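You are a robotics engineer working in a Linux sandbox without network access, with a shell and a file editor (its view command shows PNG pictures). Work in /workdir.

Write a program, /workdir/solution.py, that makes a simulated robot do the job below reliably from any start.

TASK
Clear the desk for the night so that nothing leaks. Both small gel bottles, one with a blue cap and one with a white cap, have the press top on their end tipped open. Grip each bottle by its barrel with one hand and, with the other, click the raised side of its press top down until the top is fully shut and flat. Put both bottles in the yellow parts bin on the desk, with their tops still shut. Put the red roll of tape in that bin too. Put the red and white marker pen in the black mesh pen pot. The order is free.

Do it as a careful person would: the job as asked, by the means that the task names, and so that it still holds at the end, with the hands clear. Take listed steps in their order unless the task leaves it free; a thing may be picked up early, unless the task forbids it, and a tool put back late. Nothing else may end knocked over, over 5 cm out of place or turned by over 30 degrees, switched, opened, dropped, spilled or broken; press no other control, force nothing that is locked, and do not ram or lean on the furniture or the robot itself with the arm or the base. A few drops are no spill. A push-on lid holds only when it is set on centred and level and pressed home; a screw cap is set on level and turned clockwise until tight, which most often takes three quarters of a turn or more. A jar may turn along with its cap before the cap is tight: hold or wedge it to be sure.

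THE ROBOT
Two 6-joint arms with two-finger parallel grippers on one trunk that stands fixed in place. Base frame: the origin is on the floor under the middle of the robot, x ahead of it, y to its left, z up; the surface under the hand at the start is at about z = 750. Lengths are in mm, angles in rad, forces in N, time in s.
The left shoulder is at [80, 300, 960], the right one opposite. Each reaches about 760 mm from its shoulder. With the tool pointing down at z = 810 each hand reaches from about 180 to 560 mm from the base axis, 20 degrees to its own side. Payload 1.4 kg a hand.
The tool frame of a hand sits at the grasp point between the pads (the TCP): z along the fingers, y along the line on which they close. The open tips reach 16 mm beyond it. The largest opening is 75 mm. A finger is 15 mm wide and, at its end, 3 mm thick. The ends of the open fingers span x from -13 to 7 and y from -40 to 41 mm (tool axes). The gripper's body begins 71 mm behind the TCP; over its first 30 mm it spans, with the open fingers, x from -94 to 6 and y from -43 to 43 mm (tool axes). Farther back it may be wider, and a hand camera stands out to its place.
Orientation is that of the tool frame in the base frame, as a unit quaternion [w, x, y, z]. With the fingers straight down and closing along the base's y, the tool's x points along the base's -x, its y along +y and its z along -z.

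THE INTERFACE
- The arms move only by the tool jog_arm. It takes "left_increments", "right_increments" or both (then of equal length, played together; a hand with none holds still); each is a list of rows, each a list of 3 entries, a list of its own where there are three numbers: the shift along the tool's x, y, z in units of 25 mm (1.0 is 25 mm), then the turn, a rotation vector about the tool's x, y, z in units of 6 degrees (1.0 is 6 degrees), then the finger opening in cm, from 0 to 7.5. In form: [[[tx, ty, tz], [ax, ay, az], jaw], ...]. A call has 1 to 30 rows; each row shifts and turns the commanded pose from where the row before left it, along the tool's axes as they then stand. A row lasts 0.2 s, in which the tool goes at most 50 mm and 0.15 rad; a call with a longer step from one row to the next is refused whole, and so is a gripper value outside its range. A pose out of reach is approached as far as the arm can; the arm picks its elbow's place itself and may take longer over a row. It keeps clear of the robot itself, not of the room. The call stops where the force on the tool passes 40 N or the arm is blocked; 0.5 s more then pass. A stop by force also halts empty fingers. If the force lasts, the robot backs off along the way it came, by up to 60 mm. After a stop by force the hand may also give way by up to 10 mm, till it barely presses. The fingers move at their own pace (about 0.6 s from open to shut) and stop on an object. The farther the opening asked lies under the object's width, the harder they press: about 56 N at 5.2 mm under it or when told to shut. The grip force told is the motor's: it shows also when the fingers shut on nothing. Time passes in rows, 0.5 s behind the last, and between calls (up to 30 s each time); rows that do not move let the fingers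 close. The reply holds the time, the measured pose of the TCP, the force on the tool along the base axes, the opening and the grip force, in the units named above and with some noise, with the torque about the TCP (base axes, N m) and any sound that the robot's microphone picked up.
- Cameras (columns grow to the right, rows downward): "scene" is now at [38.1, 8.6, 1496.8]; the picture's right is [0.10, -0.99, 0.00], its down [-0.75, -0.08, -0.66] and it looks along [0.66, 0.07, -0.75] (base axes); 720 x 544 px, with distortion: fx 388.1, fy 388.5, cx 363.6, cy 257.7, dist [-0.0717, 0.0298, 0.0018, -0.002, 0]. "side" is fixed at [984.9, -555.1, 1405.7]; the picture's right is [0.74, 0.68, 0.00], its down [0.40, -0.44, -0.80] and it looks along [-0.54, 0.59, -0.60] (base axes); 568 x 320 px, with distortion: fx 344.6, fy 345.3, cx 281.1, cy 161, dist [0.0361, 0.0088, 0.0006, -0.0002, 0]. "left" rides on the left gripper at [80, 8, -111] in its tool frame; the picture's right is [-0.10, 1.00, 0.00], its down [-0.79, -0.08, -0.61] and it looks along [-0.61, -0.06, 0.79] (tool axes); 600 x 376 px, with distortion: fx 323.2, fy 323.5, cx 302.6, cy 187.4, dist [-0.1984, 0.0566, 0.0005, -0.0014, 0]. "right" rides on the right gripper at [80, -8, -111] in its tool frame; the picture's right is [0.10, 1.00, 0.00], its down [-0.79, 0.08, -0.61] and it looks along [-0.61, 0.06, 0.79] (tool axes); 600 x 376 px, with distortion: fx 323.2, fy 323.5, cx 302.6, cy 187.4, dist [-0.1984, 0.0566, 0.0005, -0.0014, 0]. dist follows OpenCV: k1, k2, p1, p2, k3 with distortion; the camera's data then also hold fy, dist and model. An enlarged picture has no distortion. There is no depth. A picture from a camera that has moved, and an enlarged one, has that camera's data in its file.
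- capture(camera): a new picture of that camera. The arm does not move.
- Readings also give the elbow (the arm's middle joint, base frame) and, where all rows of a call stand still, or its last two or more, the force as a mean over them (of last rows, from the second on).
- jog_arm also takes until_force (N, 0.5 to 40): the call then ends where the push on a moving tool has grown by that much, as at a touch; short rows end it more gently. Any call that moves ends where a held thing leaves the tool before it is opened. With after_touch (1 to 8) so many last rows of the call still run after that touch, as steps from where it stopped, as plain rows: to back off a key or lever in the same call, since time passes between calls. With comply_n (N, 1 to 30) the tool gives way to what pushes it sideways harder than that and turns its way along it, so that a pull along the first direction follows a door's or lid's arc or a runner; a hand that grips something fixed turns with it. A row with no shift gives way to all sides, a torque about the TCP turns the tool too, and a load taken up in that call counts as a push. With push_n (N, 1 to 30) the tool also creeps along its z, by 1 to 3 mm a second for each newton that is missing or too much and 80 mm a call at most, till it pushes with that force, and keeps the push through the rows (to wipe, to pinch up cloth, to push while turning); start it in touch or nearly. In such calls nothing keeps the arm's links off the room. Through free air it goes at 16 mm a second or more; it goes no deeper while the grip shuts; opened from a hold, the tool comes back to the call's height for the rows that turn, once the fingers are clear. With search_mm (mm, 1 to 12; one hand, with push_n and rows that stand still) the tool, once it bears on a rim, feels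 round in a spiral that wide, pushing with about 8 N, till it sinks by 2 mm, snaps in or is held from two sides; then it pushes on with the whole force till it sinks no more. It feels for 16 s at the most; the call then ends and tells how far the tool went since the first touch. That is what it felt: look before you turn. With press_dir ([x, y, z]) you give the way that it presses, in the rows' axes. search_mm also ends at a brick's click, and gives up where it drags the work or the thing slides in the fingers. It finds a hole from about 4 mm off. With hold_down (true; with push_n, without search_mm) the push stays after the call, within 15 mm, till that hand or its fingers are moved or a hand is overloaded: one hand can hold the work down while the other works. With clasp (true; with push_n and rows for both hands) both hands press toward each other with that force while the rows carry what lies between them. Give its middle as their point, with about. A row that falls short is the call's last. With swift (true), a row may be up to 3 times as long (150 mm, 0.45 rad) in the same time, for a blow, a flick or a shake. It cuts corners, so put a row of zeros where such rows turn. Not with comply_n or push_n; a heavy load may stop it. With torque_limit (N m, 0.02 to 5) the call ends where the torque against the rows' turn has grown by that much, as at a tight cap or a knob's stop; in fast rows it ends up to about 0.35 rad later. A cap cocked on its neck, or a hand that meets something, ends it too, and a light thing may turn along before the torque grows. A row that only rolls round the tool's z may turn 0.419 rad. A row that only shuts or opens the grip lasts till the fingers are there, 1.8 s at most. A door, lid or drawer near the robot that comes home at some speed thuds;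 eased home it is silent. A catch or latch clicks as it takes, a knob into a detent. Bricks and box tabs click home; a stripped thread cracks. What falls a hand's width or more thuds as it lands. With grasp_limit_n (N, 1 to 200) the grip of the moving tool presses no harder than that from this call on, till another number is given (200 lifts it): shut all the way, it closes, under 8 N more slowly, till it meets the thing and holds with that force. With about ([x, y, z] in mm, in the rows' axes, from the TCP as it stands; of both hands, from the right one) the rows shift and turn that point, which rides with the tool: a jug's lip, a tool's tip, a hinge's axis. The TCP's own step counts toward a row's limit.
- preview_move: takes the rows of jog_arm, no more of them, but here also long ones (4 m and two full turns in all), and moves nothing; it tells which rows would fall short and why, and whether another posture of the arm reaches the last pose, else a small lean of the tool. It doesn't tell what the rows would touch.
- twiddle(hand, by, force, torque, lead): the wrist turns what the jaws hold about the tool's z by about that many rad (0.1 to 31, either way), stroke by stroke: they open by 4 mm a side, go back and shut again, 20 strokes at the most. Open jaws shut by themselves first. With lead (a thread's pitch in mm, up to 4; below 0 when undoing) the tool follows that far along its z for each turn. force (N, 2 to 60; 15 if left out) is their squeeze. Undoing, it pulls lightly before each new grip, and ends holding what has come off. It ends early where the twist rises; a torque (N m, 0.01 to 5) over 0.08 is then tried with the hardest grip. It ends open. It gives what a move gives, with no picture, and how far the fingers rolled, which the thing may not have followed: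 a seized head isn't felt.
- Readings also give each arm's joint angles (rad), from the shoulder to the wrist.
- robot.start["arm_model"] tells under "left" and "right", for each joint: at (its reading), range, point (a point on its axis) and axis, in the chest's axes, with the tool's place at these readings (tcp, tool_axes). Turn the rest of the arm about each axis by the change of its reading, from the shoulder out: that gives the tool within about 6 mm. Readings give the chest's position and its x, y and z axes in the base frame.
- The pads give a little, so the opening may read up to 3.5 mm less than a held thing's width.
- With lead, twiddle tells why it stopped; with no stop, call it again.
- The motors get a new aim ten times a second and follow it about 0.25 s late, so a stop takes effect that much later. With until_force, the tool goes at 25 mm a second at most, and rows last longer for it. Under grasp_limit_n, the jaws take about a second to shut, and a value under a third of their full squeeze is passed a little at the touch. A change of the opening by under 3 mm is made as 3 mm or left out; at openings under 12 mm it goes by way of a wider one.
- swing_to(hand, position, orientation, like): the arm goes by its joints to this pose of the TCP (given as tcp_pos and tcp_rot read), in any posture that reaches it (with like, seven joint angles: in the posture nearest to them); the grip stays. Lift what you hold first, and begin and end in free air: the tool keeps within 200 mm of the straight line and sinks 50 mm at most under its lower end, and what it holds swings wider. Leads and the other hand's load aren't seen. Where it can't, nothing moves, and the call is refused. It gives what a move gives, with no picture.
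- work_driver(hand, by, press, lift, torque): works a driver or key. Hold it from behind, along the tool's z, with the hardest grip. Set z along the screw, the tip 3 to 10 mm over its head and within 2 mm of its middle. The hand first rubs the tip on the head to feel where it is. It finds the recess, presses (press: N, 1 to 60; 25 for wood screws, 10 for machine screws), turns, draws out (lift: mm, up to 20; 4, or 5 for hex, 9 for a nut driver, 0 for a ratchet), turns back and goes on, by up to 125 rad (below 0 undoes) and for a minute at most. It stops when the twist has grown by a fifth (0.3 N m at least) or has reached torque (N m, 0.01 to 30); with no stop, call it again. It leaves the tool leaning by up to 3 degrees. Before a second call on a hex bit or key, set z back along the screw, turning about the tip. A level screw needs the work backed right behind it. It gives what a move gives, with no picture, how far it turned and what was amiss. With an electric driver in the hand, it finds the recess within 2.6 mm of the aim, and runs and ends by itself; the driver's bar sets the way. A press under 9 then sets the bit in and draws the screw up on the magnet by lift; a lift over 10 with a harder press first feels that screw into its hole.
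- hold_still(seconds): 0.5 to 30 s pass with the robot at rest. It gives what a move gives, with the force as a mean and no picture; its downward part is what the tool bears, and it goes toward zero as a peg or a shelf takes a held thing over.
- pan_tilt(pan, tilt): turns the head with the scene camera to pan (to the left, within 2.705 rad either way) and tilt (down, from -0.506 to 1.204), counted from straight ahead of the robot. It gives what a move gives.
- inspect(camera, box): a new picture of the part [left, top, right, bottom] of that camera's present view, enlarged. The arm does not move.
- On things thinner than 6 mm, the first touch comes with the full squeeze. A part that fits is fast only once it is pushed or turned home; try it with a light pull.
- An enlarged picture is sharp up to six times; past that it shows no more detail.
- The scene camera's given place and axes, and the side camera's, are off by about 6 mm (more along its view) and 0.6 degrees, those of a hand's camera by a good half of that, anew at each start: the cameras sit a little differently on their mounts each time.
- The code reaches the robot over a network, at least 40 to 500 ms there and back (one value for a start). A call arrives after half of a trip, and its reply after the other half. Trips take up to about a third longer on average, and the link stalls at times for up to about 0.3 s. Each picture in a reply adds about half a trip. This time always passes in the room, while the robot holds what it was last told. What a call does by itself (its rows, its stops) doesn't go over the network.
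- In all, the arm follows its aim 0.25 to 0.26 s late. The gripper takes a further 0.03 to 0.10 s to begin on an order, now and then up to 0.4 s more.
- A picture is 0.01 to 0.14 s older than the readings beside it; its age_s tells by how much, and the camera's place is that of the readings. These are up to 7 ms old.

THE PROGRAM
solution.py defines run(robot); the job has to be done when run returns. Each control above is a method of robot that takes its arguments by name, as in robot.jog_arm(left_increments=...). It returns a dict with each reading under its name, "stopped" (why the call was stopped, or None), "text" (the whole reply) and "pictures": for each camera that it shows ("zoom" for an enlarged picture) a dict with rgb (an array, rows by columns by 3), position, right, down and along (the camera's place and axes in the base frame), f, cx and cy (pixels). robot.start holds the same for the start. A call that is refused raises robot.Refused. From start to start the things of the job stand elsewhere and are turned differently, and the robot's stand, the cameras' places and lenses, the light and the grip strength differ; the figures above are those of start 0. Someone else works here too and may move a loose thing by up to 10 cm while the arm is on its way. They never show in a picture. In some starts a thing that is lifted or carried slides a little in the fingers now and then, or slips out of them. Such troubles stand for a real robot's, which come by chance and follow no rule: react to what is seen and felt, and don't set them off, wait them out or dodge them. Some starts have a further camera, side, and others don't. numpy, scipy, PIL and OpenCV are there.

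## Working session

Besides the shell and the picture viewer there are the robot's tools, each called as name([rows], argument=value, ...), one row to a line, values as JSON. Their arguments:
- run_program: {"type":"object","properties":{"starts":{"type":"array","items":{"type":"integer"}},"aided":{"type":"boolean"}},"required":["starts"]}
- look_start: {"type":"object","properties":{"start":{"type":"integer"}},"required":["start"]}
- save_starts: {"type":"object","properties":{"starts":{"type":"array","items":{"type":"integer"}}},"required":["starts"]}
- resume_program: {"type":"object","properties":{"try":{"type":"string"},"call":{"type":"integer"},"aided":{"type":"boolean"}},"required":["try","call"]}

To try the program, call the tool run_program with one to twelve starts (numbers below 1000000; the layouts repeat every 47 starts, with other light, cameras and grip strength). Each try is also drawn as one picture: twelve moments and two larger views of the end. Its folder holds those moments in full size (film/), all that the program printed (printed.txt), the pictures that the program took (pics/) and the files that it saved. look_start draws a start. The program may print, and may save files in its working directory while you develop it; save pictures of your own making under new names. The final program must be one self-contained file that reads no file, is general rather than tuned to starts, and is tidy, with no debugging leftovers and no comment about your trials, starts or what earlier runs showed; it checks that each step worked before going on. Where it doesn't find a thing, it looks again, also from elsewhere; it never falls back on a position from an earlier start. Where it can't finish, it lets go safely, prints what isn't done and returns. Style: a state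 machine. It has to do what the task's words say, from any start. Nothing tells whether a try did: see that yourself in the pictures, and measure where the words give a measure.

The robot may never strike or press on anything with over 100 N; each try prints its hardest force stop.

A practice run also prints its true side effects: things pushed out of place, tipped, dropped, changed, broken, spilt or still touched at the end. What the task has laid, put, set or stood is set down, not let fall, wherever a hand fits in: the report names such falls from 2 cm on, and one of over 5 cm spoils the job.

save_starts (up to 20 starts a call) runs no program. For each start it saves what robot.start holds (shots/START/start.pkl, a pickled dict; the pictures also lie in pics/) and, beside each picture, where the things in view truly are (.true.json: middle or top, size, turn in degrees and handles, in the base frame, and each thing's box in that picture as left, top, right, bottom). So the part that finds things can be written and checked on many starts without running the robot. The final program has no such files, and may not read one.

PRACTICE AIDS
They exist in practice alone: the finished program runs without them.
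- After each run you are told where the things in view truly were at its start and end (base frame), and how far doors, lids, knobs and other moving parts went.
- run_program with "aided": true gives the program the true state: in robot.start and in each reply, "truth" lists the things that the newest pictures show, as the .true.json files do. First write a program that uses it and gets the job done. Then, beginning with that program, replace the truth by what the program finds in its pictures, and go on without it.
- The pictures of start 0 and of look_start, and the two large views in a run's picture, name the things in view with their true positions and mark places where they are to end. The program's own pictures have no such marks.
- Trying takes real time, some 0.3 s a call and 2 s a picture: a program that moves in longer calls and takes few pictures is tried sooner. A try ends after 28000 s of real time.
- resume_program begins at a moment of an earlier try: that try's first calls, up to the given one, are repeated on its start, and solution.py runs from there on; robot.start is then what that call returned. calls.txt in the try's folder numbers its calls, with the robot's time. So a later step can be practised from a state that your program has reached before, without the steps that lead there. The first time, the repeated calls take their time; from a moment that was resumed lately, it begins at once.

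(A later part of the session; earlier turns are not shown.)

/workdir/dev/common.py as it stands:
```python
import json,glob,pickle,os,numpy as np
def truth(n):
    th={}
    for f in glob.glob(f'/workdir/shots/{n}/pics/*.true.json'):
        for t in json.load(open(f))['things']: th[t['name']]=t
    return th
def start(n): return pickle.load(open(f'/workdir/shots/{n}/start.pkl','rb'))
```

```bash
cd /workdir && cat src/f_plan.py
```

```text
# ----------------------------------------------------------------- planning

IMPOSSIBLE = 1000.0
APPROACH = 55.0
OPEN_JAW = {"bottle": 48.0, "tape": 33.0, "marker": 42.0, "bin": 44.0, "pot": 30.0}
FREE_JAW = {"bottle": 37.0, "tape": 27.0, "marker": 36.0}
PRESS_LEVER = 6.0

# A pick and place: the tool at and before the grip, at and above the release, and the thing at rest.
Move = namedtuple("Move", "side thing spot cost take before put above rest")
# A slide over the desk: the tool at and before the pinch, and the tool and the container on the way.
Slide = namedtuple("Slide", "side thing cost take before hand track")
# A place to shut a bottle: its pose, the holding tool at and before the grip, the pressing tool's axes.
Station = namedtuple("Station", "side thing presser cost stand take before turn")


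def search(cost, bounds, rng, first=12000, rounds=7, brood=10):
    """Random search that closes in on the cheapest parameters; returns them and their cost."""
    low, high = np.array(bounds, float).T
    trials = rng.uniform(low, high, (first, len(low)))
    trials[0] = (low + high) / 2
    costs = cost(trials)
    for i in range(rounds):
        best = np.argsort(costs)[:20]
        parents = np.repeat(trials[best], brood, 0)
        change = rng.normal(size=parents.shape) * (rng.random(parents.shape) < 0.5)
        children = np.clip(parents + change * (high - low) * 0.13 * 0.78 ** i, low, high)
        trials, costs = np.vstack([trials[best], children]), np.r_[costs[best], cost(children)]
    best = costs.argmin()
    return trials[best:best + 1], float(costs[best])


def barrier(lack, slope):
    """No cost while nothing is lacking, else prohibitive and growing."""
    return np.where(lack > 0, IMPOSSIBLE + slope * lack, 0.0)


def staged(cheap, dear, most=350):
    """Add a slow cost to the best candidates of a quick one; the rest count as impossible."""
    chosen = np.argsort(cheap)[:most]
    chosen = chosen[cheap[chosen] < IMPOSSIBLE]
    total = cheap + 4 * IMPOSSIBLE
    if len(chosen):
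        total[chosen] = cheap[chosen] + dear(chosen)
    return total


def way_out(pose, upward, length, count):
    """Poses on a straight line away from tool poses, between backward (0) and upward (1)."""
    way = unit(upward[:, None] * UP - (1 - upward[:, None]) * pose[:, :3, 2])
    along = np.linspace(0, 1, count)[:, None] * (way * np.reshape(length(way), (-1, 1)))[:, None]
    return shifted(pose[:, None], along)


def lowest(pose, balls):
    return (pose[..., 2, :3] @ balls[:, :3].T - balls[:, 3]).min(-1) + pose[..., 2, 3]


def tilt_of(pose):
    return np.arccos(np.clip(pose[..., 2, 2], -1, 1))


class Planner:
    """Finds poses and paths that keep the joints in range and the arms off everything."""

    def __init__(self, world, arms):
        self.world, self.arms = world, arms
        self.rng = np.random.default_rng(0)

    def joint_cost(self, side, q):
        """Cost of sequences of postures (..., steps, 6) for coming near a joint's end."""
        room = joint_room(q - self.arms[side].offsets).min(-1)
        return barrier(-room, 500) + 120 * np.maximum(0.2 - room, 0)

    def gaps(self, side, balls, skip=(), near=(), other=True):
        """Clearances of ball sets (..., n, 4): desk, trunk, other arm, things, and last the clutter."""
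        shape, flat = balls.shape[:-1], balls.reshape(-1, 4)
        low = np.flatnonzero(flat[:, 2] - flat[:, 3] < DESK + 170)
        some = flat[low]
        bottom = some[:, 2] - some[:, 3]

        def least(chosen, distance):
            full = np.full(len(flat), ROOMY)
            full[chosen] = np.minimum(distance, ROOMY)
            return full.reshape(shape).min(-1)

        gaps = [least(low, 2 * (bottom - DESK) + 12), least(slice(None), trunk_gap(flat))]
        if other:
            arm = self.arms["left" if side == "right" else "right"]
            theirs = arm_balls(arm.side, arm.q, arm.width)
            close = np.flatnonzero(((flat[:, :3] > theirs[:, :3].min(0) - 130)
                                    & (flat[:, :3] < theirs[:, :3].max(0) + 130)).all(1))
            between = (cdist(flat[close, :3], theirs[:, :3]) - theirs[:, 3]).min(1) - flat[close, 3]
            gaps.append(least(close, between - 14))
        for thing in self.world.things.values():
            if thing.pose is not None and thing not in skip:
                distance = distance_to(thing.kind, thing.pose, some)
                gaps.append(least(low, distance + 6 * (thing in near)))
        gaps.append(least(low, np.maximum(self.world.clutter[map_cells(some)] - some[:, 3],
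                                          bottom - DESK - CLUTTER_HEIGHT)))
        return np.stack(gaps, -1)

    @staticmethod
    def crowding(gaps, need=6.0):
        """Cost of clearances (..., steps, obstacles); clutter is only guessed, so it forbids nothing."""
        tight = ((ROOMY - np.maximum(gaps, 0)) / 6) ** 2
        return (barrier(need - gaps[..., :-1].min((-1, -2)), 10) + tight.max(-2).sum(-1) + tight.mean(-2).sum(-1)
                + 8 * np.clip(5 - gaps[..., -1].min(-1), 0, 25))

    def body(self, side, q, jaw, kind=None, grip=None):
        """Balls of an arm and, if grip gives its pose in the tool frame, of what it holds."""
        balls = arm_balls(side, q, jaw)
        if kind is None:
            return balls
        return np.concatenate([balls, moved_balls(tool_pose(side, q) @ grip, BALLS[kind])], -2)

    # ---- free paths

    def path(self, side, goal, load=None):
        """A joint path to the goal posture through two points on the way."""
        arm = self.arms[side]
        start = arm.q
        kind, grip = (load.kind, load.grip) if load else (None, None)
        jaw = max(arm.width, arm.jaw)
        travel = np.linalg.norm(np.diff(arm_balls(side, np.linspace(start, goal, 6), jaw)[..., :3], axis=0), axis=-1)
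        count = int(np.clip(travel.sum(0).max() / 75, 2, 12))

        def postures(x):
            corners = np.linspace(start, goal, 4) + np.pad(x.reshape(-1, 2, 6), ((0, 0), (1, 1), (0, 0)))
            part = np.arange(1, count + 1)[:, None] / count
            return (corners[:, :-1, None] + np.diff(corners, axis=1)[:, :, None] * part).reshape(len(x), -1, 6)

        def cost(x):
            q = postures(x)
            ends = min(joint_room(np.array([start, goal]) - arm.offsets).min(), 0)
            cheap = barrier(ends - 0.005 - joint_room(q - arm.offsets).min(-1), 500) + 6 * (x * x).sum(1) ** 0.5
            if kind == "bottle":
                tilts = tilt_of(tool_pose(side, q) @ grip)
                cheap += 150 * np.maximum(tilts.max(1) - np.maximum(tilts[:, 0], tilts[:, -1]) - 0.2, 0)

            def dear(i):
                gaps = self.gaps(side, self.body(side, q[i], jaw, kind, grip), skip=[load])
                return self.crowding(np.minimum(gaps + relief, ROOMY), 8.0) + 3 * np.mean(
                    ((ROOMY - np.minimum(gaps, ROOMY)) / 6) ** 2, 1).sum(-1)
            return staged(cheap, dear, 60)

        end_gaps = self.gaps(side, self.body(side, np.array([start, goal]), jaw, kind, grip), skip=[load])
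        steps = np.arange(1, 3 * count + 1)[:, None]
        relief = np.maximum(np.maximum(ROOMY - end_gaps[0], 0) * 0.5 ** (steps - 1),
                            np.maximum(ROOMY - end_gaps[1], 0) * 0.5 ** (3 * count - steps))
        best = np.zeros((1, 12))
        price = cost(best)[0]
        spread = np.tile([0.25, 0.55, 0.55, 0.55, 0.35, 0.4], 2)
        for scale in (0.5, 1.0, 1.5):
            if price < (12 if scale == 0.5 else 150):
                break
            x, new_price = search(cost, np.outer(spread * scale, [-1, 1]), self.rng, 120, 5, 3)
            if new_price < price:
                best, price = x, new_price
        if price >= IMPOSSIBLE:
            raise Trouble(f"no free path for the {side} arm")
        return postures(best)[0]

    def escape(self, side):
        """A short straight path that takes a hand up and away from whatever it is near."""
        arm = self.arms[side]

        def postures(x):
            way = unit(np.c_[x[:, :2], np.ones(len(x))])
            return joints_for(side, shifted(arm.pose, way[:, None] * np.linspace(10, 60, 6)[:, None]))

        def cost(x):
            q = postures(x)
            gaps = self.gaps(side, self.body(side, q, arm.width))[..., :-1]
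            return (np.maximum(15 - gaps, 0) ** 2).sum((1, 2)) + 5 * (x * x).sum(1) + barrier(
                -0.03 - joint_room(q - arm.offsets).min(1), 500)
        return postures(search(cost, [(-1.5, 1.5)] * 2, self.rng, 150, 2, 3)[0])[0]

    def fits(self, side, thing, put, above):
        """Whether a held thing can still be taken straight from above to a corrected release pose."""
        q = joints_for(side, shifted(put, np.linspace(0, 1, 5)[:, None] * (above[:3, 3] - put[:3, 3])))
        gaps = self.gaps(side, self.body(side, q, FREE_JAW[thing.kind], thing.kind, thing.grip), [thing], other=False)
        return joint_room(q - self.arms[side].offsets).min() > -0.025 and gaps[:, :-1].min() > 3

    # ---- grips

    @staticmethod
    def grips(thing, x):
        """Tool poses that grip a thing, and their cost, from four numbers between -1 and 1."""
        a, b, c, d = x.T
        if thing.kind == "tape":
            pitch = 0.2 + 0.55 * b
            turn = pointing(3.3 * a, pitch)
            wall = thing.pose[:3, 3] + 23.5 * np.where(c > 0, 1, -1)[:, None] * turn[:, :, 1]
            pose, cost = frame(wall - turn @ [-2.0, 0, 9.0], turn), 12 * pitch ** 2
        elif thing.kind == "bottle" and thing.upright:
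            pitch = 0.4 + 0.95 * b
            height = 35 + 16 * np.cos(pitch) + 7 * np.abs(np.sin(pitch))
            pose, cost = thing.pose @ frame(height[:, None] * UP, pointing(3.3 * a, pitch)), 6 * pitch ** 2
        else:
            if thing.kind == "marker":
                axis = thing.pose[:3, 0] * np.where(d > 0, 1, -1)[:, None]
                along = 16 + 32 * np.abs(d)
                cost = 0.3 * np.abs(along - 36)
            else:
                axis = thing.pose[:3, 2] * np.ones((len(x), 1))
                along, cost = 44 + 0 * d, 0 * d
            pitch, lean = 0.3 + 0.7 * b, 0.2 * a
            heading = np.arctan2(-axis[:, 1], -axis[:, 0])
            turn = spin("z", heading) @ spin("x", lean) @ pointing(0 * a, pitch, np.pi * (c > 0))
            pose = frame(thing.pose[:3, 3] + axis * along[:, None] - turn @ [0, 0, 6.0], turn)
            cost = cost + 10 * pitch ** 2 + 900 * lean ** 2
        fingers = hand_balls("left", OPEN_JAW[thing.kind])[:30]
        rise = np.maximum(DESK + 1 - lowest(pose, fingers), 0)
        return shifted(pose, rise[:, None] * UP), cost + barrier(rise - 6, 10)

    def move(self, side, thing, spot, held=False, effort=1, ignore=()):
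        """Plan to take a thing (unless it is held) to a spot; returns a Move."""
        kind = thing.kind

        def build(x):
            if held:
                take, cost = np.repeat((thing.pose @ inverse(thing.grip))[None], len(x), 0), 0.0
            else:
                take, cost = self.grips(thing, x[:, :4])
            grip = inverse(take) @ thing.pose
            rest, rest_cost = spot.poses(thing, x[:, 6:], grip)
            depth = np.maximum(spot.rim + 14 - lowest(rest, BALLS[kind]), 35)
            come = way_out(take, 0.6 * x[:, 4], lambda way: APPROACH, 3)
            leave = way_out(rest @ inverse(grip), x[:, 5], lambda way: depth / np.maximum(way[:, 2], 0.45), 5)
            return come, leave, grip, rest, cost + rest_cost

        def cost(x):
            come, leave, grip, _, cheap = build(x)
            q_come = joints_for(side, np.concatenate([come, shifted(come[:, :1], 30 * UP)], 1))
            q_leave = joints_for(side, leave)
            cheap = cheap + self.joint_cost(side, q_leave) + (0 if held else self.joint_cost(side, q_come))

            def dear(i):
                balls = self.body(side, q_leave[i], FREE_JAW[kind], kind, grip[i, None])
                total = self.crowding(self.gaps(side, balls, skip=[thing], other=False))
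                if not held:
                    balls = self.body(side, q_come[i, :3], OPEN_JAW[kind])
                    total += self.crowding(self.gaps(side, balls, ignore, [thing], False))
                    as_read = self.body(side, q_come[i, 0] - self.arms[side].offsets, OPEN_JAW[kind])
                    total += barrier(3 - trunk_gap(as_read.reshape(-1, 4)).reshape(len(i), -1).min(1), 10)
                return total
            return staged(cheap, dear)

        bounds = [(-1, 1)] * 4 + [(0, 1), (0.2, 1)] + spot.bounds(thing)
        x, price = search(cost, bounds, self.rng, 12000 * effort, 6 + 2 * effort, 10 * effort)
        come, leave, _, rest, _ = build(x)
        return Move(side, thing, spot, price, come[0, 0], come[0, -1], leave[0, 0], leave[0, -1], rest[0])

    def slide(self, side, thing, wish, ignore=()):
        """Plan to pinch the rim of a container and slide it to where wish(poses) is least.

        A wall that is pinched askew swings into line with the fingers as they close.
        """
        jaw, part = OPEN_JAW[thing.kind], np.linspace(0, 1, 7)[:, None]
        skip = [thing, *ignore, *(other for other in self.world.standing() if other.inside is thing)]

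        def build(x):
            if thing.kind == "bin":
                back = np.abs(x[:, 0]) < 0.33
                rim = np.where(back[:, None], np.c_[42 * x[:, 1], 111 + 0 * back], np.c_[71 * np.sign(x[:, 0]), 88 * x[:, 1]])
                heading = np.where(back, 0, np.pi / 2) + np.pi * (x[:, 2] > 0)
                askew = np.sign(x[:, 11]) * np.maximum(np.abs(x[:, 11]) - 0.4, 0) * ~back
                cost = 12.0 * back + 150 * np.abs(askew)
            else:
                rim = 39 * np.c_[np.cos(3.3 * x[:, 0]), np.sin(3.3 * x[:, 0])]
                heading, askew, cost = 3.3 * x[:, 0] + np.pi / 2 + np.pi * (x[:, 2] > 0), 0 * x[:, 0], 0.0
            height = REST_HEIGHT[thing.kind] - 20 + 16 * np.cos(x[:, 3]) + 7 * np.sin(x[:, 3])
            pinch = frame(np.c_[rim, height], pointing(heading, x[:, 3]))
            take = thing.pose @ frame(pinch[:, :3, 3], pointing(heading + askew, x[:, 3]))
            lined_up = take @ inverse(pinch)
            start = np.c_[lined_up[:, :2, 3], askew + yaw_of(thing.pose)]
            end = x[:, 5:8] + [*thing.pose[:2, 3], yaw_of(thing.pose)]
            steps = start[:, None] + (end - start)[:, None] * part + 4 * part * (1 - part) * x[:, None, 8:11]
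            track = frame(steps * [1, 1, 0] + thing.pose[2, 3] * UP, spin("z", steps[..., 2]))
            cost = cost + np.linalg.norm(np.diff(steps * [1, 1, 90], axis=1), axis=-1).sum(1) / 8
            return way_out(take, x[:, 4], lambda way: 45, 3), track, pinch, cost

        def cost(x):
            come, track, pinch, cheap = build(x)
            hand = track @ pinch[:, None]
            leave = shifted(hand[:, -1:], (come[:, -1, :3, 3] - come[:, 0, :3, 3])[:, None])
            q = joints_for(side, np.concatenate([come, hand, leave], 1))
            cheap = cheap + self.joint_cost(side, q) + wish(track[:, -1])

            def dear(i):
                total = self.crowding(self.gaps(side, self.body(side, q[i, :3], jaw), ignore, [thing], False))
                total += self.crowding(self.gaps(side, self.body(side, q[i, 3:], jaw), skip, other=False))
                swept = self.gaps(side, moved_balls(track[i], BALLS[thing.kind]), skip, other=False)
                total += self.crowding((swept + relief)[..., 1:])
                return total + self.world.off_desk(thing.kind, track[i]).max(1)
            return staged(cheap, dear, 200)

        at_rest = self.gaps(side, moved_balls(thing.pose, BALLS[thing.kind]), skip, other=False)
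        relief = np.maximum(8 - at_rest, 0)
        bounds = [(-1, 1)] * 3 + [(0.2, 1.3), (0.4, 1), (-260, 260), (-260, 260), (-1.2, 1.2),
                                  (-70, 70), (-70, 70), (-0.4, 0.4), (-1.1, 1.1)]
        x, price = search(cost, bounds, self.rng, 40000, 12)
        come, track, pinch, _ = build(x)
        return Slide(side, thing, price, come[0, 0], come[0, -1], track[0] @ pinch[0], track[0])

    def viewpoint(self, side, target, wish):
        """Plan a posture high over the things from which the hand's camera sees a point."""
        mount = inverse(self.arms[side].mount)

        def build(x):
            axes = pointing(x[:, 0], np.pi / 2 - x[:, 1], x[:, 2])
            camera = frame(target - axes[:, :, 2] * x[:, 3:4], axes @ spin("x", -x[:, 4]))
            return camera, joints_for(side, camera @ mount)

        def cost(x):
            camera, q = build(x)
            cheap = self.joint_cost(side, q[:, None]) + wish(camera, q) + x[:, 3] / 12

            def dear(i):
                balls = self.body(side, q[i, None], 75.0)
                low = (balls[:, 0, :, 2] - balls[:, 0, :, 3]).min(1)
                return self.crowding(self.gaps(side, balls), 25.0) + barrier(DESK + 150 - low, 5)
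            return staged(cheap, dear, 200)

        x, price = search(cost, [(-3.3, 3.3), (0.5, 1.45), (-3.3, 3.3), (260, 460), (0.05, 0.3)], self.rng, 8000, 5)
        if price >= IMPOSSIBLE:
            raise Trouble(f"the {side} hand has no way to look there")
        return build(x)[1][0]

    def station(self, holder, bottle, wish=None):
        """Plan a barrel grip and a press, where the bottle stands or, given a wish, on a new place."""
        presser = "left" if holder == "right" else "right"

        def build(x):
            stand = np.repeat(bottle.pose[None], len(x), 0)
            if wish:
                stand = frame(np.c_[x[:, 7:9], np.full(len(x), DESK + BOTTLE_HALF_HEIGHT)], spin("z", x[:, 9]))
            hold = stand @ frame(x[:, 2:3] * UP, pointing(np.pi * (x[:, 0] > 0), x[:, 1], np.pi))
            turn = pointing(yaw_of(hold @ frame(rotation=spin("y", -np.pi / 2))) + np.pi + x[:, 3], x[:, 4], x[:, 5])
            return stand, way_out(hold, 0.5 * x[:, 6], lambda way: APPROACH, 3), self.press_pose(stand, turn)

        def cost(x):
            stand, come, press = build(x)
            q_hold = joints_for(holder, come)
            q_press = joints_for(presser, shifted(press[:, None], np.outer([-8, 10, 45], UP)))
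            cheap = self.joint_cost(holder, q_hold) + self.joint_cost(presser, q_press) + 8 * x[:, 4] ** 2
            if wish:
                cheap += wish(stand) + self.world.off_desk("bottle", stand)

            def dear(i):
                holding = self.body(holder, q_hold[i], OPEN_JAW["bottle"])
                pressing = self.body(presser, q_press[i], 0)
                total = self.crowding(self.gaps(holder, holding, [bottle], other=False))
                total += self.crowding(self.gaps(presser, pressing, [bottle], other=False))
                total += self.crowding(self.gaps(holder, moved_balls(stand[i, None], BALLS["bottle"]),
                                                 [bottle], other=False)[..., 1:], 12.0)
                between = gap_between(pressing, self.body(holder, q_hold[i, :1], 25))
                lack = (np.array([14, 24, 24]) - between).max(1)
                return total + barrier(lack, 10) + 3 * np.maximum(lack + 12, 0)
            return staged(cheap, dear, 200)

        bounds = [(-1, 1), (0.65, 1.0), (0, 17), (-1.3, 1.3), (0.3, 1.0), (-3.6, 3.6), (0, 1),
                  (300, 640), (-230, 260), (-3.3, 3.3)]
        x, price = search(cost, bounds, self.rng, 60000 if wish else 6000, 9)
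        stand, come, press = build(x)
        return Station(holder, bottle, presser, price, stand[0], come[0, 0], come[0, -1], press[0, :3, :3])

    @staticmethod
    def press_pose(stand, turn, lever=PRESS_LEVER):
        """The tool pose whose shut fingertips touch the raised side of a top that lies flat."""
        corners = FINGERTIP @ np.swapaxes(turn, -1, -2)
        height = corners[..., 2:] - corners[..., 2:].min(-2, keepdims=True)
        weight = np.exp(-height / 1.5)
        tip = (corners * weight).sum(-2) / weight.sum(-2)
        tip[..., 2] = corners[..., 2].min(-1)
        return frame(carry(stand, np.array([[0, lever, CAP_TOP]]))[..., 0, :] - tip, turn)


class InBin:
    """Anywhere on the floor of the bin, let go no higher than most_fall."""

    def __init__(self, container, most_fall):
        self.container, self.most_fall, self.rim = container, most_fall, DESK + 125

    def bounds(self, thing):
        lean = 0.7 if thing.kind == "tape" else 0.0
        return [(-50, 50), (-95, 95), (-3.3, 3.3), (-lean, lean), (-lean, lean), (0, self.most_fall)]

    def poses(self, thing, x, grip):
        turn = spin("x", x[:, 3]) @ spin("y", x[:, 4]) @ spin("z", x[:, 2])
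        pose = frame(carry(self.container.pose, np.c_[x[:, :2], 0 * x[:, 0]]), turn)
        lift = x[:, 5] * (thing.kind == "tape")
        pose[:, 2, 3] += CONTAINER_FLOOR + lift - lowest(pose, BALLS[thing.kind])
        fall = pose[:, 2, 3] - CONTAINER_FLOOR - REST_HEIGHT[thing.kind]
        return pose, 4 * fall + barrier(fall - self.most_fall - 0.5, 10)


class InPot:
    """Standing on the floor of the pot, with the end far from the fingers down."""

    def __init__(self, container):
        self.container, self.rim = container, DESK + 98

    def bounds(self, thing):
        return [(-14, 14), (-14, 14), (-3.3, 3.3), (-0.3, 0.3), (-0.3, 0.3)]

    def poses(self, thing, x, grip):
        up_end = np.sign(inverse(grip)[:, 0, 3])
        turn = spin("x", x[:, 3]) @ spin("y", x[:, 4]) @ spin("z", x[:, 2]) @ spin("y", -up_end * np.pi / 2)
        pose = frame(self.container.pose[:3, 3] + np.c_[x[:, :2], 0 * x[:, 0]], turn)
        pose[:, 2, 3] += CONTAINER_FLOOR + 2 - lowest(pose, BALLS[thing.kind])
        return pose, 60 * (x[:, 3] ** 2 + x[:, 4] ** 2)


class OnDesk:
    """Resting on a free part of the desk; wish(poses) prices the places."""

    def __init__(self, world, wish, around=(480, 50, 0), spread=(260, 330, 3.3)):
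        self.world, self.wish, self.container, self.rim = world, wish, None, DESK
        self.around, self.spread = np.array(around, float), np.array(spread, float)

    def bounds(self, thing):
        return list(zip(self.around - self.spread, self.around + self.spread))

    def poses(self, thing, x, grip):
        pose = frame(np.c_[x[:, :2], np.full(len(x), DESK + REST_HEIGHT[thing.kind])], spin("z", x[:, 2]))
        return pose, self.wish(pose) + self.world.off_desk(thing.kind, pose)
```

```bash
cd /workdir && cat src/g_job.py
```

```text
# ------------------------------------------------------------ what to do next

GOOD_ENOUGH = 170.0
TAPE_FALL = 12.0
MIDDLE = np.array([440.0, 0.0])


def cheapest(plans):
    """The cheapest of the plans, or None if none is possible."""
    return min((plan for plan in plans if plan and plan.cost < IMPOSSIBLE), key=lambda plan: plan.cost, default=None)


def distance_from(point, poses):
    return np.linalg.norm(poses[..., :2, 3] - point[:2], axis=-1)


def displacement(pose, poses):
    """How far poses are shifted and turned from a pose on the desk."""
    return distance_from(pose[:2, 3], poses), np.abs(wrap(yaw_of(poses) - yaw_of(pose)))


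def overreach(side, kind, poses):
    """By how much poses of the bin are too far for an arm to set a thing of this kind on its floor."""
    far = distance_from(shoulder(side), poses)
    askew = np.arccos(np.clip(((poses[..., :2, 3] - shoulder(side)[:2]) * poses[..., :2, 1]).sum(-1) / far, -1, 1))
    return far - np.interp(askew, [0.5, 1.05, 1.5], [660, 620, 585] if kind == "tape" else [715, 690, 670])


def astray(container):
    shift, turn = displacement(container.home, container.pose)
    return shift > 40 or turn > 0.44


class Strategy:
    """Chooses the next Move, Slide or Station from the state of things."""

    def __init__(self, world, planner):
        self.world, self.planner = world, planner
        self.tape, self.marker, self.pot, self.bin = (world.things[name] for name in ("tape", "marker", "pot", "bin"))
        self.bottles = [world.things["blue bottle"], world.things["white bottle"]]
        self.tape_fall = TAPE_FALL
        self.bin_wanted_near = False

    def left_to_do(self):
        tasks = [f"shut the {bottle.name}" for bottle in self.bottles if not bottle.shut]
        tasks += [f"put the {thing.name} in the bin" for thing in (*self.bottles, self.tape) if not thing.inside]
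        tasks += ["put the marker in the pot"] * (not self.marker.inside)
        return tasks + [f"put the {box.name} back" for box in (self.bin, self.pot) if box.pose is not None and astray(box)]

    def next_plan(self):
        return next(filter(None, self.options()), None)

    def options(self):
        """Plans for the open tasks, most urgent first; None where a task can't be done just now."""
        known = [thing for thing in self.world.standing() if not thing.inside]
        bottles = sorted((bottle for bottle in self.bottles if bottle in known),
                         key=lambda bottle: (not bottle.shut, distance_from(MIDDLE, bottle.pose)))
        if self.bin in known:
            if self.tape in known:
                yield self.stowing(self.tape, InBin(self.bin, self.tape_fall))
            home_will_do = min(overreach(side, "bottle", self.bin.home) for side in SIDE) < 20
            if bottles and astray(self.bin) and home_will_do and not self.bin_wanted_near:
                yield self.putting_back(self.bin)
        for bottle in bottles:
            if not bottle.shut:
                yield self.shutting(bottle)
            elif self.bin in known:
                yield self.stowing(bottle, InBin(self.bin, 0.0))
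        if self.bin in known and astray(self.bin):
            yield self.putting_back(self.bin)
        if self.marker in known and self.pot in known:
            yield self.stowing(self.marker, InPot(self.pot))
        if self.pot in known and astray(self.pot):
            yield self.putting_back(self.pot)

    def moving(self, thing, spot, ignore=()):
        return cheapest(self.planner.move(side, thing, spot, ignore=ignore) for side in SIDE)

    def loose(self, but):
        """The things that could be moved out of the way, the handiest first."""
        return [thing for thing in (self.marker, self.tape, *self.bottles, self.pot)
                if thing.pose is not None and not thing.inside and thing is not but]

    def stowing(self, thing, spot):
        """Into the container at once, by way of the middle of the desk, or after fetching the bin."""
        direct = self.moving(thing, spot)
        if direct and direct.cost < GOOD_ENOUGH:
            return direct
        side = min(SIDE, key=lambda side: distance_from(shoulder(side), spot.container.pose))
        first = self.moving(thing, self.handy(thing, side))
        if not (direct or first):
            return self.freeing(thing)
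        best = cheapest([direct, first and thing.handled < 5 and self.relayed(first, spot)])
        if spot.container is self.bin and self.bin.handled < 6 and not (best and best.cost < GOOD_ENOUGH + 50):
            fetch = self.fetching_bin(thing)
            self.bin_wanted_near |= bool(fetch) and thing.kind == "bottle"
            return fetch or best
        return best

    def handy(self, thing, side):
        """The middle of the desk, where both arms reach, and this one easily."""
        def wish(poses):
            way = unit(poses[:, :2, 3] - shoulder(side)[:2])
            across = (way * poses[:, :2, 1]).sum(1) * (thing.kind == "marker")
            return 0.3 * distance_from(MIDDLE + [0, 70 * SIDE[side]], poses) + 40 * across ** 2
        return OnDesk(self.world, wish)

    def relayed(self, first, spot):
        """A first move, priced by the move to the spot that could follow it."""
        thing = first.thing
        pose, thing.pose = thing.pose, first.rest
        second = self.moving(thing, spot)
        thing.pose = pose
        return second and first._replace(cost=second.cost + 50)

    def freeing(self, thing):
        """Clear away what keeps the hands from gripping a thing."""
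        for other in self.loose(thing):
            move = distance_from(thing.pose[:2, 3], other.pose) < 250 and self.moving(thing, self.handy(thing, "left"), [other])
            if move:
                hand = moved_balls(np.array([move.take, move.before]), hand_balls(move.side, OPEN_JAW[thing.kind]))
                return self.clearing(other, [hand])
        return None

    def fetching_bin(self, thing):
        """Slide the bin nearer, to where the thing can be set on its floor."""
        def too_far(poses):
            return np.array([overreach(side, thing.kind, poses) for side in SIDE])

        now = too_far(self.bin.pose).min()
        relay = np.array([[np.clip(distance_from(shoulder(side), thing.pose) - 540, 0, 60) / 2] for side in SIDE])
        for allowed in sorted({min(12, now - 30), min(75, now - 30)}):
            def wish(poses):
                far = too_far(poses)
                return barrier(far.min(0) - allowed, 5) + (1.5 * np.maximum(far - min(0, now - 55), 0) + relay).min(0)

            plan = self.sliding(self.bin, wish)
            if plan:
                return plan
        return None

    def putting_back(self, container):
        def wish(poses):
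            shift, turn = displacement(container.home, poses)
            return 3 * shift + 250 * turn + barrier(np.maximum(shift - 32, 100 * (turn - 0.37)), 10)
        return self.sliding(container, wish)

    def sliding(self, container, wish):
        """Slide a container, or first clear away what blocks it."""
        def slide(sides, ignore):
            return cheapest(self.planner.slide(side, container, wish, ignore) for side in sides)

        others = self.loose(container)
        plan = slide(SIDE, [])
        unblocked = not plan and slide(SIDE, others)
        for blockers in [*combinations(others, 1), *combinations(others, 2)] if unblocked else []:
            later = slide([unblocked.side], blockers)
            plan = later and self.clearing(blockers[0], [moved_balls(later.track, BALLS[container.kind]),
                                                         moved_balls(later.hand, hand_balls(later.side, 44.0))])
            if plan:
                break
        return plan

    def clearing(self, thing, swept):
        """Get a thing out of the way of these sets of balls."""
        if thing.handled >= 4:
            return None
        swept = np.concatenate([balls.reshape(-1, 4) for balls in swept])
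        swept = cKDTree(swept[swept[:, 2] < DESK + 2 * REST_HEIGHT[thing.kind] + 40, :2])

        def wish(poses):
            room = swept.query(poses[:, :2, 3])[0] - np.abs(corners_of(thing.kind)[:, :2]).max()
            return barrier(28 - room, 5) + 0.1 * distance_from(thing.pose[:2, 3], poses)

        if thing is self.pot:
            return cheapest(self.planner.slide(side, thing, wish) for side in SIDE)
        away = self.moving(thing, InPot(self.pot)) if thing is self.marker and self.pot.pose is not None else None
        return away or self.moving(thing, OnDesk(self.world, wish))

    def shutting(self, bottle):
        """Hold and press where the bottle stands, or first take it to where both hands can."""
        def here():
            return cheapest(self.planner.station(side, bottle) for side in SIDE)

        stay = here() if bottle.upright else None
        if stay and (stay.cost < GOOD_ENOUGH or bottle.handled >= 3):
            return stay
        if bottle.handled >= 6:
            return None
        stations = [self.planner.station(side, bottle, lambda poses: 0.05 * distance_from(bottle.pose[:2, 3], poses))
                    for side in SIDE]
        moves = []
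        for station in stations:
            if station.cost < (stay.cost - 50 if stay else IMPOSSIBLE):
                spot = OnDesk(self.world, lambda poses: 0, [*station.stand[:2, 3], yaw_of(station.stand)], (0, 0, 0))
                move = self.moving(bottle, spot)
                moves.append(move and move._replace(cost=move.cost + station.cost))
        plan = cheapest(moves) or stay
        if plan is None and cheapest(stations):
            plan = self.moving(bottle, self.handy(bottle, cheapest(stations).side)) or self.freeing(bottle)
        return plan
```

```bash
cd /workdir && cat src/h_run.py; cat dev/lib.py dev/fake.py dev/dry.py dev/sub.py
```

```text
# ------------------------------------------------------------ state machine

HEAD = {"pan": 0.15, "tilt": 0.95}
SQUEEZE = {"bottle": 20.0, "barrel": 12.0, "tape": 25.0, "marker": 25.0, "bin": 50.0, "pot": 20.0}
HELD_WIDTH = {"bottle": (19.0, 27.0), "barrel": (20.0, 28.0), "tape": (10.0, 19.0), "marker": (13.0, 22.0),
              "bin": (0.8, 16.0), "pot": (0.5, 9.0)}
SURE_OF_LABELS = 0.22
MOST_TROUBLES, MOST_STEPS = 14, 45


def park_pose(side):
    return frame([380, 400 * SIDE[side], 1060], pointing(0.26 * SIDE[side], 0.61))


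class Job:
    """The states of the job; each does one step, checks it and returns the next state."""

    def __init__(self, robot):
        self.robot, self.world = robot, World(robot)
        self.arms, self.things = self.world.arms, self.world.things
        self.planner = Planner(self.world, self.arms)
        self.strategy = Strategy(self.world, self.planner)
        self.plan = self.scene = None
        self.troubles = self.steps = self.searches = self.dead_ends = 0

    # ---- seeing

    def picture(self, camera, points=None):
        """A view from a camera, enlarged round the points if they are given."""
        if points is None:
            return self.world.view(self.robot.capture(camera=camera)["pictures"][camera], camera)
        whole = self.scene if camera == "scene" else self.world.hand_view(camera)
        pixels = np.clip(whole.project(points), 0, whole.size)
        half = whole.size * np.clip((np.ptp(pixels, axis=0) / whole.size).max(), 1 / 6, 1) / 2
        middle = np.clip((pixels.min(0) + pixels.max(0)) / 2, half, whole.size - half)
        box = np.r_[middle - half, middle + half].astype(int).tolist()
        return self.world.view(self.robot.inspect(camera=camera, box=box)["pictures"]["zoom"], camera)

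    def close_up(self, camera, thing, margin):
        return self.picture(camera, thing.pose[:3, 3] + block(*[(-margin, margin)] * 2, (-45, 60)))

    def overview(self):
        return self.picture("scene", block((190, 860), (-450, 450), (DESK, DESK + 60)))

    def study(self, view, wanted=None):
        """Learn from a view; look again for whatever is not where it was, or is wanted and hidden."""
        self.world.observe(view)
        for thing in [thing for thing in self.world.standing() if not thing.inside
                      and (thing.missed or (thing is wanted and not thing.seen))]:
            self.trace(thing, view, thing.missed)

    def trace(self, thing, view, missed):
        """Check with the head camera whether a thing has moved, and find it again if so."""
        before = thing.pose
        close = self.close_up("scene", thing, 150 + 100 * (thing.kind == "bin"))
        self.world.observe(close)
        if thing.seen or not (missed or thing.missed):
            return
        gone = thing.missed
        if not any(self.world.find(other, thing, before[:3, 3], 135) for other in (close, view)):
            if gone:
                thing.pose = None
                raise Trouble(f"the {thing.name} is not where it was")
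            return
        print(f"the {thing.name} has moved by {distance_from(before[:2, 3], thing.pose):.0f} mm")
        if thing.home is not None and thing is not getattr(self.plan, "touched", None):
            thing.home = thing.pose @ inverse(before) @ thing.home

    def find_missing(self, view, centre, radius):
        for thing in sorted(self.things.values(), key=lambda thing: -WIDTH[thing.kind]):
            if thing.pose is None and self.world.find(view, thing, centre, radius) and thing.home is None:
                thing.home = thing.pose

    def missing(self):
        return [thing for thing in self.things.values() if thing.pose is None and not thing.inside]

    # ---- moving

    def travel(self, arm, pose, load=None):
        arm.follow(self.planner.path(arm.side, joints_for(arm.side, pose), load))

    def park(self, arm):
        if arm.miss(park_pose(arm.side)) > 40:
            self.travel(arm, park_pose(arm.side))
            arm.resync()

    def look_from(self, arm, point, wish):
        """Take the open hand to where its camera sees a point."""
        q = self.planner.viewpoint(arm.side, point, wish)
        arm.jaw = 75.0
        arm.follow(self.planner.path(arm.side, q))

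    @property
    def arm(self):
        return self.arms[self.plan.side]

    def check_hold(self, arm, thing, kind):
        low, high = HELD_WIDTH[kind]
        if not low < arm.width < high:
            raise Trouble(f"the {arm.side} hand does not hold the {thing.name}: it is {arm.width:.1f} mm open")

    # ---- states: getting to know the desk

    def survey(self):
        first_views = [self.world.view(self.robot.start["pictures"][side], side) for side in SIDE]
        self.robot.pan_tilt(**HEAD)
        for arm in self.arms.values():
            arm.resync()
            arm.follow([joints_for(arm.side, shifted(arm.pose, 35 * UP)), joints_for(arm.side, park_pose(arm.side))])
        self.scene = self.picture("scene")
        view = self.overview()
        self.find_missing(view, *WORK_AREA)
        for first in first_views:
            self.world.observe(first, fingers=True)
        return self.calibrate

    def calibrate(self):
        """Let each hand look at the things from a few sides, which shows how its joints are off."""
        for arm in self.arms.values():
            postures = [arm.start_posture]
            for _ in range(2):
                places = np.array([thing.pose[:3, 3] for thing in self.world.standing()] + [[*MIDDLE, DESK]])
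                weights = np.exp(-np.linalg.norm(places - shoulder(arm.side), axis=1) / 150)

                def wish(cameras, q):
                    x, y, z = np.moveaxis(carry(inverse(cameras), places), -1, 0)
                    framed = (np.abs(x) < 0.7 * z) & (y > -0.45 * z) & (y < -0.02 * z)
                    sameness = sum(np.exp(-(((q - other) / 0.8) ** 2).sum(1) / 2) for other in postures)
                    return 60 * sameness - 25 * np.minimum((framed * 350 / np.maximum(z, 300)).sum(1), 3.5)

                self.look_from(arm, np.average(places, 0, weights), wish)
                postures.append(arm.q)
                view = self.picture(arm.side)
                self.world.observe(view, fingers=True)
                self.find_missing(view, *WORK_AREA)
            self.park(arm)
        return self.settle

    def settle(self):
        """Note where the containers belong and where the desk is free."""
        view = self.overview()
        self.study(view)
        for thing in self.world.standing():
            thing.home = thing.pose
        self.world.map_desk(view)
        return self.choose

    def search(self):
        """Look for missing things with the head, then with the hands from over the desk."""
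        self.searches += 1
        self.find_missing(self.overview(), *WORK_AREA)
        for x, y in ((450, -170), (450, 200), (680, -170), (680, 200)):
            if self.missing():
                place = np.array([x, y, DESK])
                self.find_missing(self.picture("scene", place + block((-150, 150), (-220, 220), (0, 90))), place, 240)
        for x, y in self.planner.rng.permutation([(450, -200), (450, 250), (680, -150), (680, 200)]):
            if self.missing():
                place, arm = np.array([x, y, DESK]), self.arms["left" if y > 0 else "right"]
                self.look_from(arm, place, lambda cameras, q: 80 * cameras[:, 2, 2])
                view = self.picture(arm.side)
                self.world.observe(view)
                self.find_missing(view, place, 280)
                self.park(arm)
        return self.choose

    def read_labels(self):
        """Look at a bottle from the side; its back label marks the raised side of the top."""
        bottle = self.unread()
        bottle.readings += 1
        if bottle.readings == 1:
            self.study(self.close_up("scene", bottle, 40))
            return self.choose
        near = sorted(self.arms.values(), key=lambda arm: distance_from(shoulder(arm.side), bottle.pose))
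        arm = near[bottle.readings == 4]
        barrel = bottle.pose[:3, 3] + np.outer([-25, 0], UP)

        def wish(cameras, q):
            way = unit(cameras[:, :3, 3] - barrel[1])
            hidden = np.mean([self.world.hidden(bottle, np.tile(point, (len(q), 1)), way) for point in barrel], 0)
            again = sum(np.exp(4 * (way @ other - 1)) for other in bottle.read_from)
            return 200 * hidden + 60 * again - 90 * np.abs(way @ bottle.pose[:3, 1]) + 60 * way[:, 2]

        self.look_from(arm, barrel[1], wish)
        view = self.close_up(arm.side, bottle, 60)
        bottle.read_from.append(unit(view.pose[:3, 3] - barrel[1]))
        self.study(view)
        self.park(arm)
        return self.choose

    def unread(self):
        return next((bottle for bottle in self.strategy.bottles if bottle.pose is not None and bottle.upright
                     and not bottle.shut and bottle.readings < 5 and bottle.certainty() < SURE_OF_LABELS), None)

    # ---- states: choosing

    def choose(self):
        self.plan = None
        if self.missing() and self.searches < 3:
            return self.search
        if self.unread():
            return self.read_labels
        self.steps += 1
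        if not self.strategy.left_to_do() or self.steps > MOST_STEPS:
            return self.finish
        self.plan = self.strategy.next_plan()
        if self.plan:
            self.dead_ends = 0
            return self.approach
        self.dead_ends += 1
        self.strategy.tape_fall = min(self.strategy.tape_fall + 12, 38)
        return self.choose if self.dead_ends < 3 else self.finish

    def review(self):
        """With both hands out of the way, see whether all is still where it is thought to be."""
        for arm in self.arms.values():
            self.park(arm)
        self.plan = None
        self.study(self.overview())
        return self.choose

    # ---- states: taking hold

    def approach(self):
        plan, thing = self.plan, self.plan.thing
        planned = thing.pose
        self.arm.jaw = OPEN_JAW[thing.kind]
        self.travel(self.arm, plan.before)
        self.study(self.picture(plan.side), thing)
        shift, turn = displacement(planned, thing.pose)
        round_grip = thing.kind in ("tape", "pot") or (thing.kind == "bottle" and thing.upright)
        if shift > 15 or turn > (0.4 if isinstance(plan, Station) else np.inf if round_grip else 0.2):
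            return self.review
        change = frame(thing.pose[:3, 3] - planned[:3, 3]) if round_grip else thing.pose @ inverse(planned)
        self.plan = plan._replace(take=change @ plan.take, before=change @ plan.before)
        return self.grip

    def grip(self):
        plan, thing, arm = self.plan, self.plan.thing, self.arm
        kind = "barrel" if isinstance(plan, Station) else thing.kind
        arm.glide(plan.before, 2.5)
        if arm.glide(plan.take, 1.5, 14) > 7:
            raise Trouble(f"the {arm.side} hand did not get to the {thing.name}")
        arm.fingers(0, SQUEEZE[kind])
        self.world.put(thing, thing.pose, 2.0, 0.02)
        self.check_hold(arm, thing, kind)
        if isinstance(plan, Station):
            return self.press
        thing.handled += 1
        if isinstance(plan, Slide):
            return self.slide
        thing.holder, thing.grip = arm, inverse(arm.pose) @ thing.pose
        thing.grip[1, 3] = (inverse(plan.take) @ thing.pose)[1, 3]
        return self.transport

    # ---- states: carrying and sliding

    def transport(self):
        plan, thing, arm = self.plan, self.plan.thing, self.arm
        if lowest(arm.pose @ thing.grip, BALLS[thing.kind]) < DESK + 15:
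            arm.glide(shifted(arm.pose, 28 * UP), 12, 14)
            self.check_hold(arm, thing, thing.kind)
        for _ in range(4):
            self.travel(arm, self.plan.above, thing)
            self.check_hold(arm, thing, thing.kind)
            container = plan.spot.container
            before = {other: other.pose for other in self.world.standing()}
            self.study(self.picture(plan.side), container)
            moved = max(distance_from(pose[:2, 3], other.pose) for other, pose in before.items())
            rest = container.pose @ inverse(before[container]) @ self.plan.rest if container else self.plan.rest
            put = rest @ inverse(thing.grip)
            if moved < 10 and self.planner.fits(plan.side, thing, put, self.plan.above):
                self.plan = self.plan._replace(rest=rest, put=put, above=put @ inverse(self.plan.put) @ self.plan.above)
                return self.set_down
            self.plan = self.planner.move(plan.side, thing, plan.spot, held=True)
            if self.plan.cost >= IMPOSSIBLE:
                break
        raise Trouble(f"the {thing.name} can't be set down there")

    def set_down(self):
        plan, thing, arm = self.plan, self.plan.thing, self.arm
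        arm.glide(plan.above, 2.5)
        arm.glide(shifted(plan.put, 6 * UP), 2.0, 14)
        arm.follow(arm.line(shifted(plan.put, -1.5 * UP), 3))
        self.check_hold(arm, thing, thing.kind)
        rest = arm.pose @ thing.grip
        arm.fingers(FREE_JAW[thing.kind])
        self.world.set_down(thing, rest, plan.spot.container)
        arm.glide(plan.above, 10, 14)
        self.study(self.picture(plan.side))
        return self.review

    def slide(self):
        plan, thing, arm = self.plan, self.plan.thing, self.arm
        grip = inverse(plan.hand[0]) @ plan.track[0]
        try:
            arm.follow(arm.line(plan.hand[1:], 12))
            arm.glide(plan.hand[-1], 4, 12)
            self.check_hold(arm, thing, thing.kind)
        finally:
            self.world.put(thing, resting(thing.kind, arm.pose @ grip), 8.0, 0.08)
        arm.fingers(OPEN_JAW[thing.kind] - 14)
        arm.glide(shifted(arm.pose, plan.before[:3, 3] - plan.take[:3, 3]), 12, 14)
        return self.review

    # ---- states: shutting a bottle

    def press(self):
        """One hand holds the barrel, which has turned into line with its fingers; the other clicks the top."""
        plan, bottle, holder, presser = self.plan, self.plan.thing, self.arm, self.arms[self.plan.presser]
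        across = unit(holder.pose[:3, 1] * [1, 1, 0])
        across *= np.sign(across @ bottle.pose[:3, 1])
        centre = bottle.pose[:3, 3] + across * (across @ (holder.pose[:3, 3] - bottle.pose[:3, 3]))
        self.world.put(bottle, frame(centre, np.stack([np.cross(across, UP), across, UP], 1)), 2.0, 0.02)
        bottle.votes -= np.abs(np.sin(YAWS))
        presser.jaw = 0.0
        self.travel(presser, shifted(self.planner.press_pose(bottle.pose, plan.turn), 45 * UP))
        for lever in (PRESS_LEVER, PRESS_LEVER + 1.5, PRESS_LEVER - 1.5):
            presser.glide(shifted(self.planner.press_pose(bottle.pose, plan.turn), 24 * UP), 3, 12)
            self.world.observe(self.close_up(presser.side, bottle, 50))
            touch = self.planner.press_pose(bottle.pose, plan.turn, lever)
            presser.glide(shifted(touch, 10 * UP), 1.0, 8)
            presser.glide(shifted(touch, 4 * UP), 1.2, 4)
            self.check_hold(holder, bottle, "barrel")
            bottle.shut = presser.press_until_click()
            presser.glide(shifted(touch, 14 * UP), 6, 8)
            if bottle.shut:
                return self.let_go
        bottle.votes, bottle.readings = 0 * bottle.votes, 1
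        raise Trouble(f"the top of the {bottle.name} did not click")

    def let_go(self):
        presser = self.arms[self.plan.presser]
        presser.glide(shifted(presser.pose, 30 * UP), 12)
        self.park(presser)
        self.arm.fingers(OPEN_JAW["bottle"])
        self.arm.glide(self.plan.before, 12, 14)
        return self.review

    # ---- states: trouble and the end

    def recover(self):
        """Set down or give up what is held, back the hands off, and start over from what is seen."""
        for thing in self.things.values():
            arm = thing.holder
            if arm and HELD_WIDTH[thing.kind][0] < arm.width < HELD_WIDTH[thing.kind][1]:
                spot = OnDesk(self.world, lambda poses: 0.2 * distance_from(MIDDLE, poses))
                self.plan = self.planner.move(arm.side, thing, spot, held=True, effort=2)
                if self.plan.cost < IMPOSSIBLE:
                    return self.transport
            if arm:
                thing.holder = thing.pose = None
                self.searches = 0
        for arm in sorted(self.arms.values(), key=lambda arm: -arm.pose[2, 3]):
            if arm.pose[2, 3] < DESK + 160:
                arm.fingers(min(arm.width + 18, 75))
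                arm.follow(self.planner.escape(arm.side))
            self.park(arm)
        return self.review

    def finish(self):
        for task in self.strategy.left_to_do():
            print("not done:", task)
        return None


def run(robot):
    job = Job(robot)
    state = job.survey
    while state:
        try:
            state = state()
        except (Trouble, robot.Refused) as trouble:
            print("trouble:", trouble)
            job.troubles += 1
            state = job.recover if job.troubles < MOST_TROUBLES else job.finish
import sys,time,pickle,glob,os; sys.path.insert(0,'/workdir/dev')
for f in sorted(glob.glob('/workdir/src/*.py')): exec(compile(open(f).read(),f,'exec'))
np.set_printoptions(precision=1,suppress=True,linewidth=220); rad=np.radians
TRUE={'blue bottle':'hand gel bottle','white bottle':'nearly empty gel bottle','tape':'insulating tape','marker':'marker pen','pot':'pen pot','bin':'parts bin'}
def TH(t): return t if isinstance(t,dict) else {x['name']:x for x in t}
def draw(view,w,extra=()):
    im=view.rgb.copy(); im[view.open<.5]=im[view.open<.5]//2+np.array([0,0,60],np.uint8)
    for t in w.standing():
        if view.depth(t.pose[:3,3])<40: continue
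        sp,n,c=outline(view,t.parts,t.pose)
        for u,v in view.project(carry(t.pose,sp)):
            if abs(u)<3000 and abs(v)<3000: cv2.circle(im,(int(u+.5),int(v+.5)),1,(0,255,0) if t.seen else (255,0,255),-1)
    for parts,pose in extra:
        sp,n,c=outline(view,parts,pose)
        for u,v in view.project(carry(pose,sp)): cv2.circle(im,(int(u+.5),int(v+.5)),1,(0,255,255),-1)
    return im
def save(path,ims,cols=2,scale=1):
    h=max(i.shape[0] for i in ims); w=max(i.shape[1] for i in ims); rows=-(-len(ims)//cols)
    out=np.zeros((h*rows,w*cols,3),np.uint8)
    for k,i in enumerate(ims): out[k//cols*h:k//cols*h+i.shape[0],k%cols*w:k%cols*w+i.shape[1]]=i
    cv2.imwrite(path,cv2.resize(out[...,::-1],None,fx=scale,fy=scale,interpolation=cv2.INTER_AREA))
exec(open('/workdir/dev/lib.py').read())
from common import truth,start
class R: pass
PARKQ={s:joints_for(s,frame([380,400*SIDE[s],1060],pointing(rad(15)*SIDE[s],rad(35)))) for s in SIDE}
def true_pose(t,kind): return frame(t['centre'][:2]+[DESK+REST_HEIGHT[kind]],spin('z',rad(t['yaw'])))
def setup(n):
    r=R(); r.start=start(n); w=World(r); tr=truth(n)
    for k,t in w.things.items(): t.pose=true_pose(tr[TRUE[k]],t.kind); t.home=t.pose
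    w.map_desk(w.view(r.start['pictures']['scene'],'scene'))
    for s,a in w.arms.items(): a.mount=inverse(a.pose)@View(r.start['pictures'][s],s).read; a.read=PARKQ[s]
    return w,Planner(w,w.arms)
def reachable(side):
    def wish(pose):
        d=shoulder(side)[:2]-pose[:,:2,3]; D=np.linalg.norm(d,axis=1); psi=np.arccos(np.clip((-pose[:,:2,1]*d).sum(1)/D,-1,1))
        return 1.5*np.maximum(D-np.interp(psi,[.5,1.05,1.5],[660,620,585]),0)
    return wish
# strategy dry run: plans are taken as done
exec(open('/workdir/dev/fake.py').read())
for n in map(int,sys.argv[1:]):
    w,P=setup(n); S=Strategy(w,P); t0=time.time(); log=[]; dead=0
    while S.left_to_do() and len(log)<25:
        p=S.next_plan()
        if not p:
            log.append('DEAD'); dead+=1; S.tape_fall=min(S.tape_fall+12,38)
            if dead>2: break
            continue
        t=p.thing; tag=t.name[:2]+p.side[0].upper()
        if isinstance(p,Station): t.shut=True; log.append('%s!%.0f'%(tag,p.cost))
        elif isinstance(p,Slide): t.handled+=1; log.append('%s~%.0f(%.0f)'%(tag,p.cost,displacement(t.home,p.track[-1])[0])); w.put(t,p.track[-1],1,.1)
        else: t.handled+=1; w.set_down(t,p.rest,p.spot.container); log.append('%s%s%.0f'%(tag,'>' if t.inside else '.',p.cost))
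    print(n,' '.join(log),S.left_to_do() or '','%.0fs'%(time.time()-t0),flush=True)
def sub(f,*pairs):
    s=open('/workdir/src/'+f).read()
    for a,b in zip(pairs[::2],pairs[1::2]):
        if isinstance(a,tuple): i=s.index(a[0]); a=s[i:s.index(a[1],i+1) if a[1] else None]
        assert s.count(a)==1,(f,a,s.count(a))
        s=s.replace(a,b)
    open('/workdir/src/'+f,'w').write(s)
```

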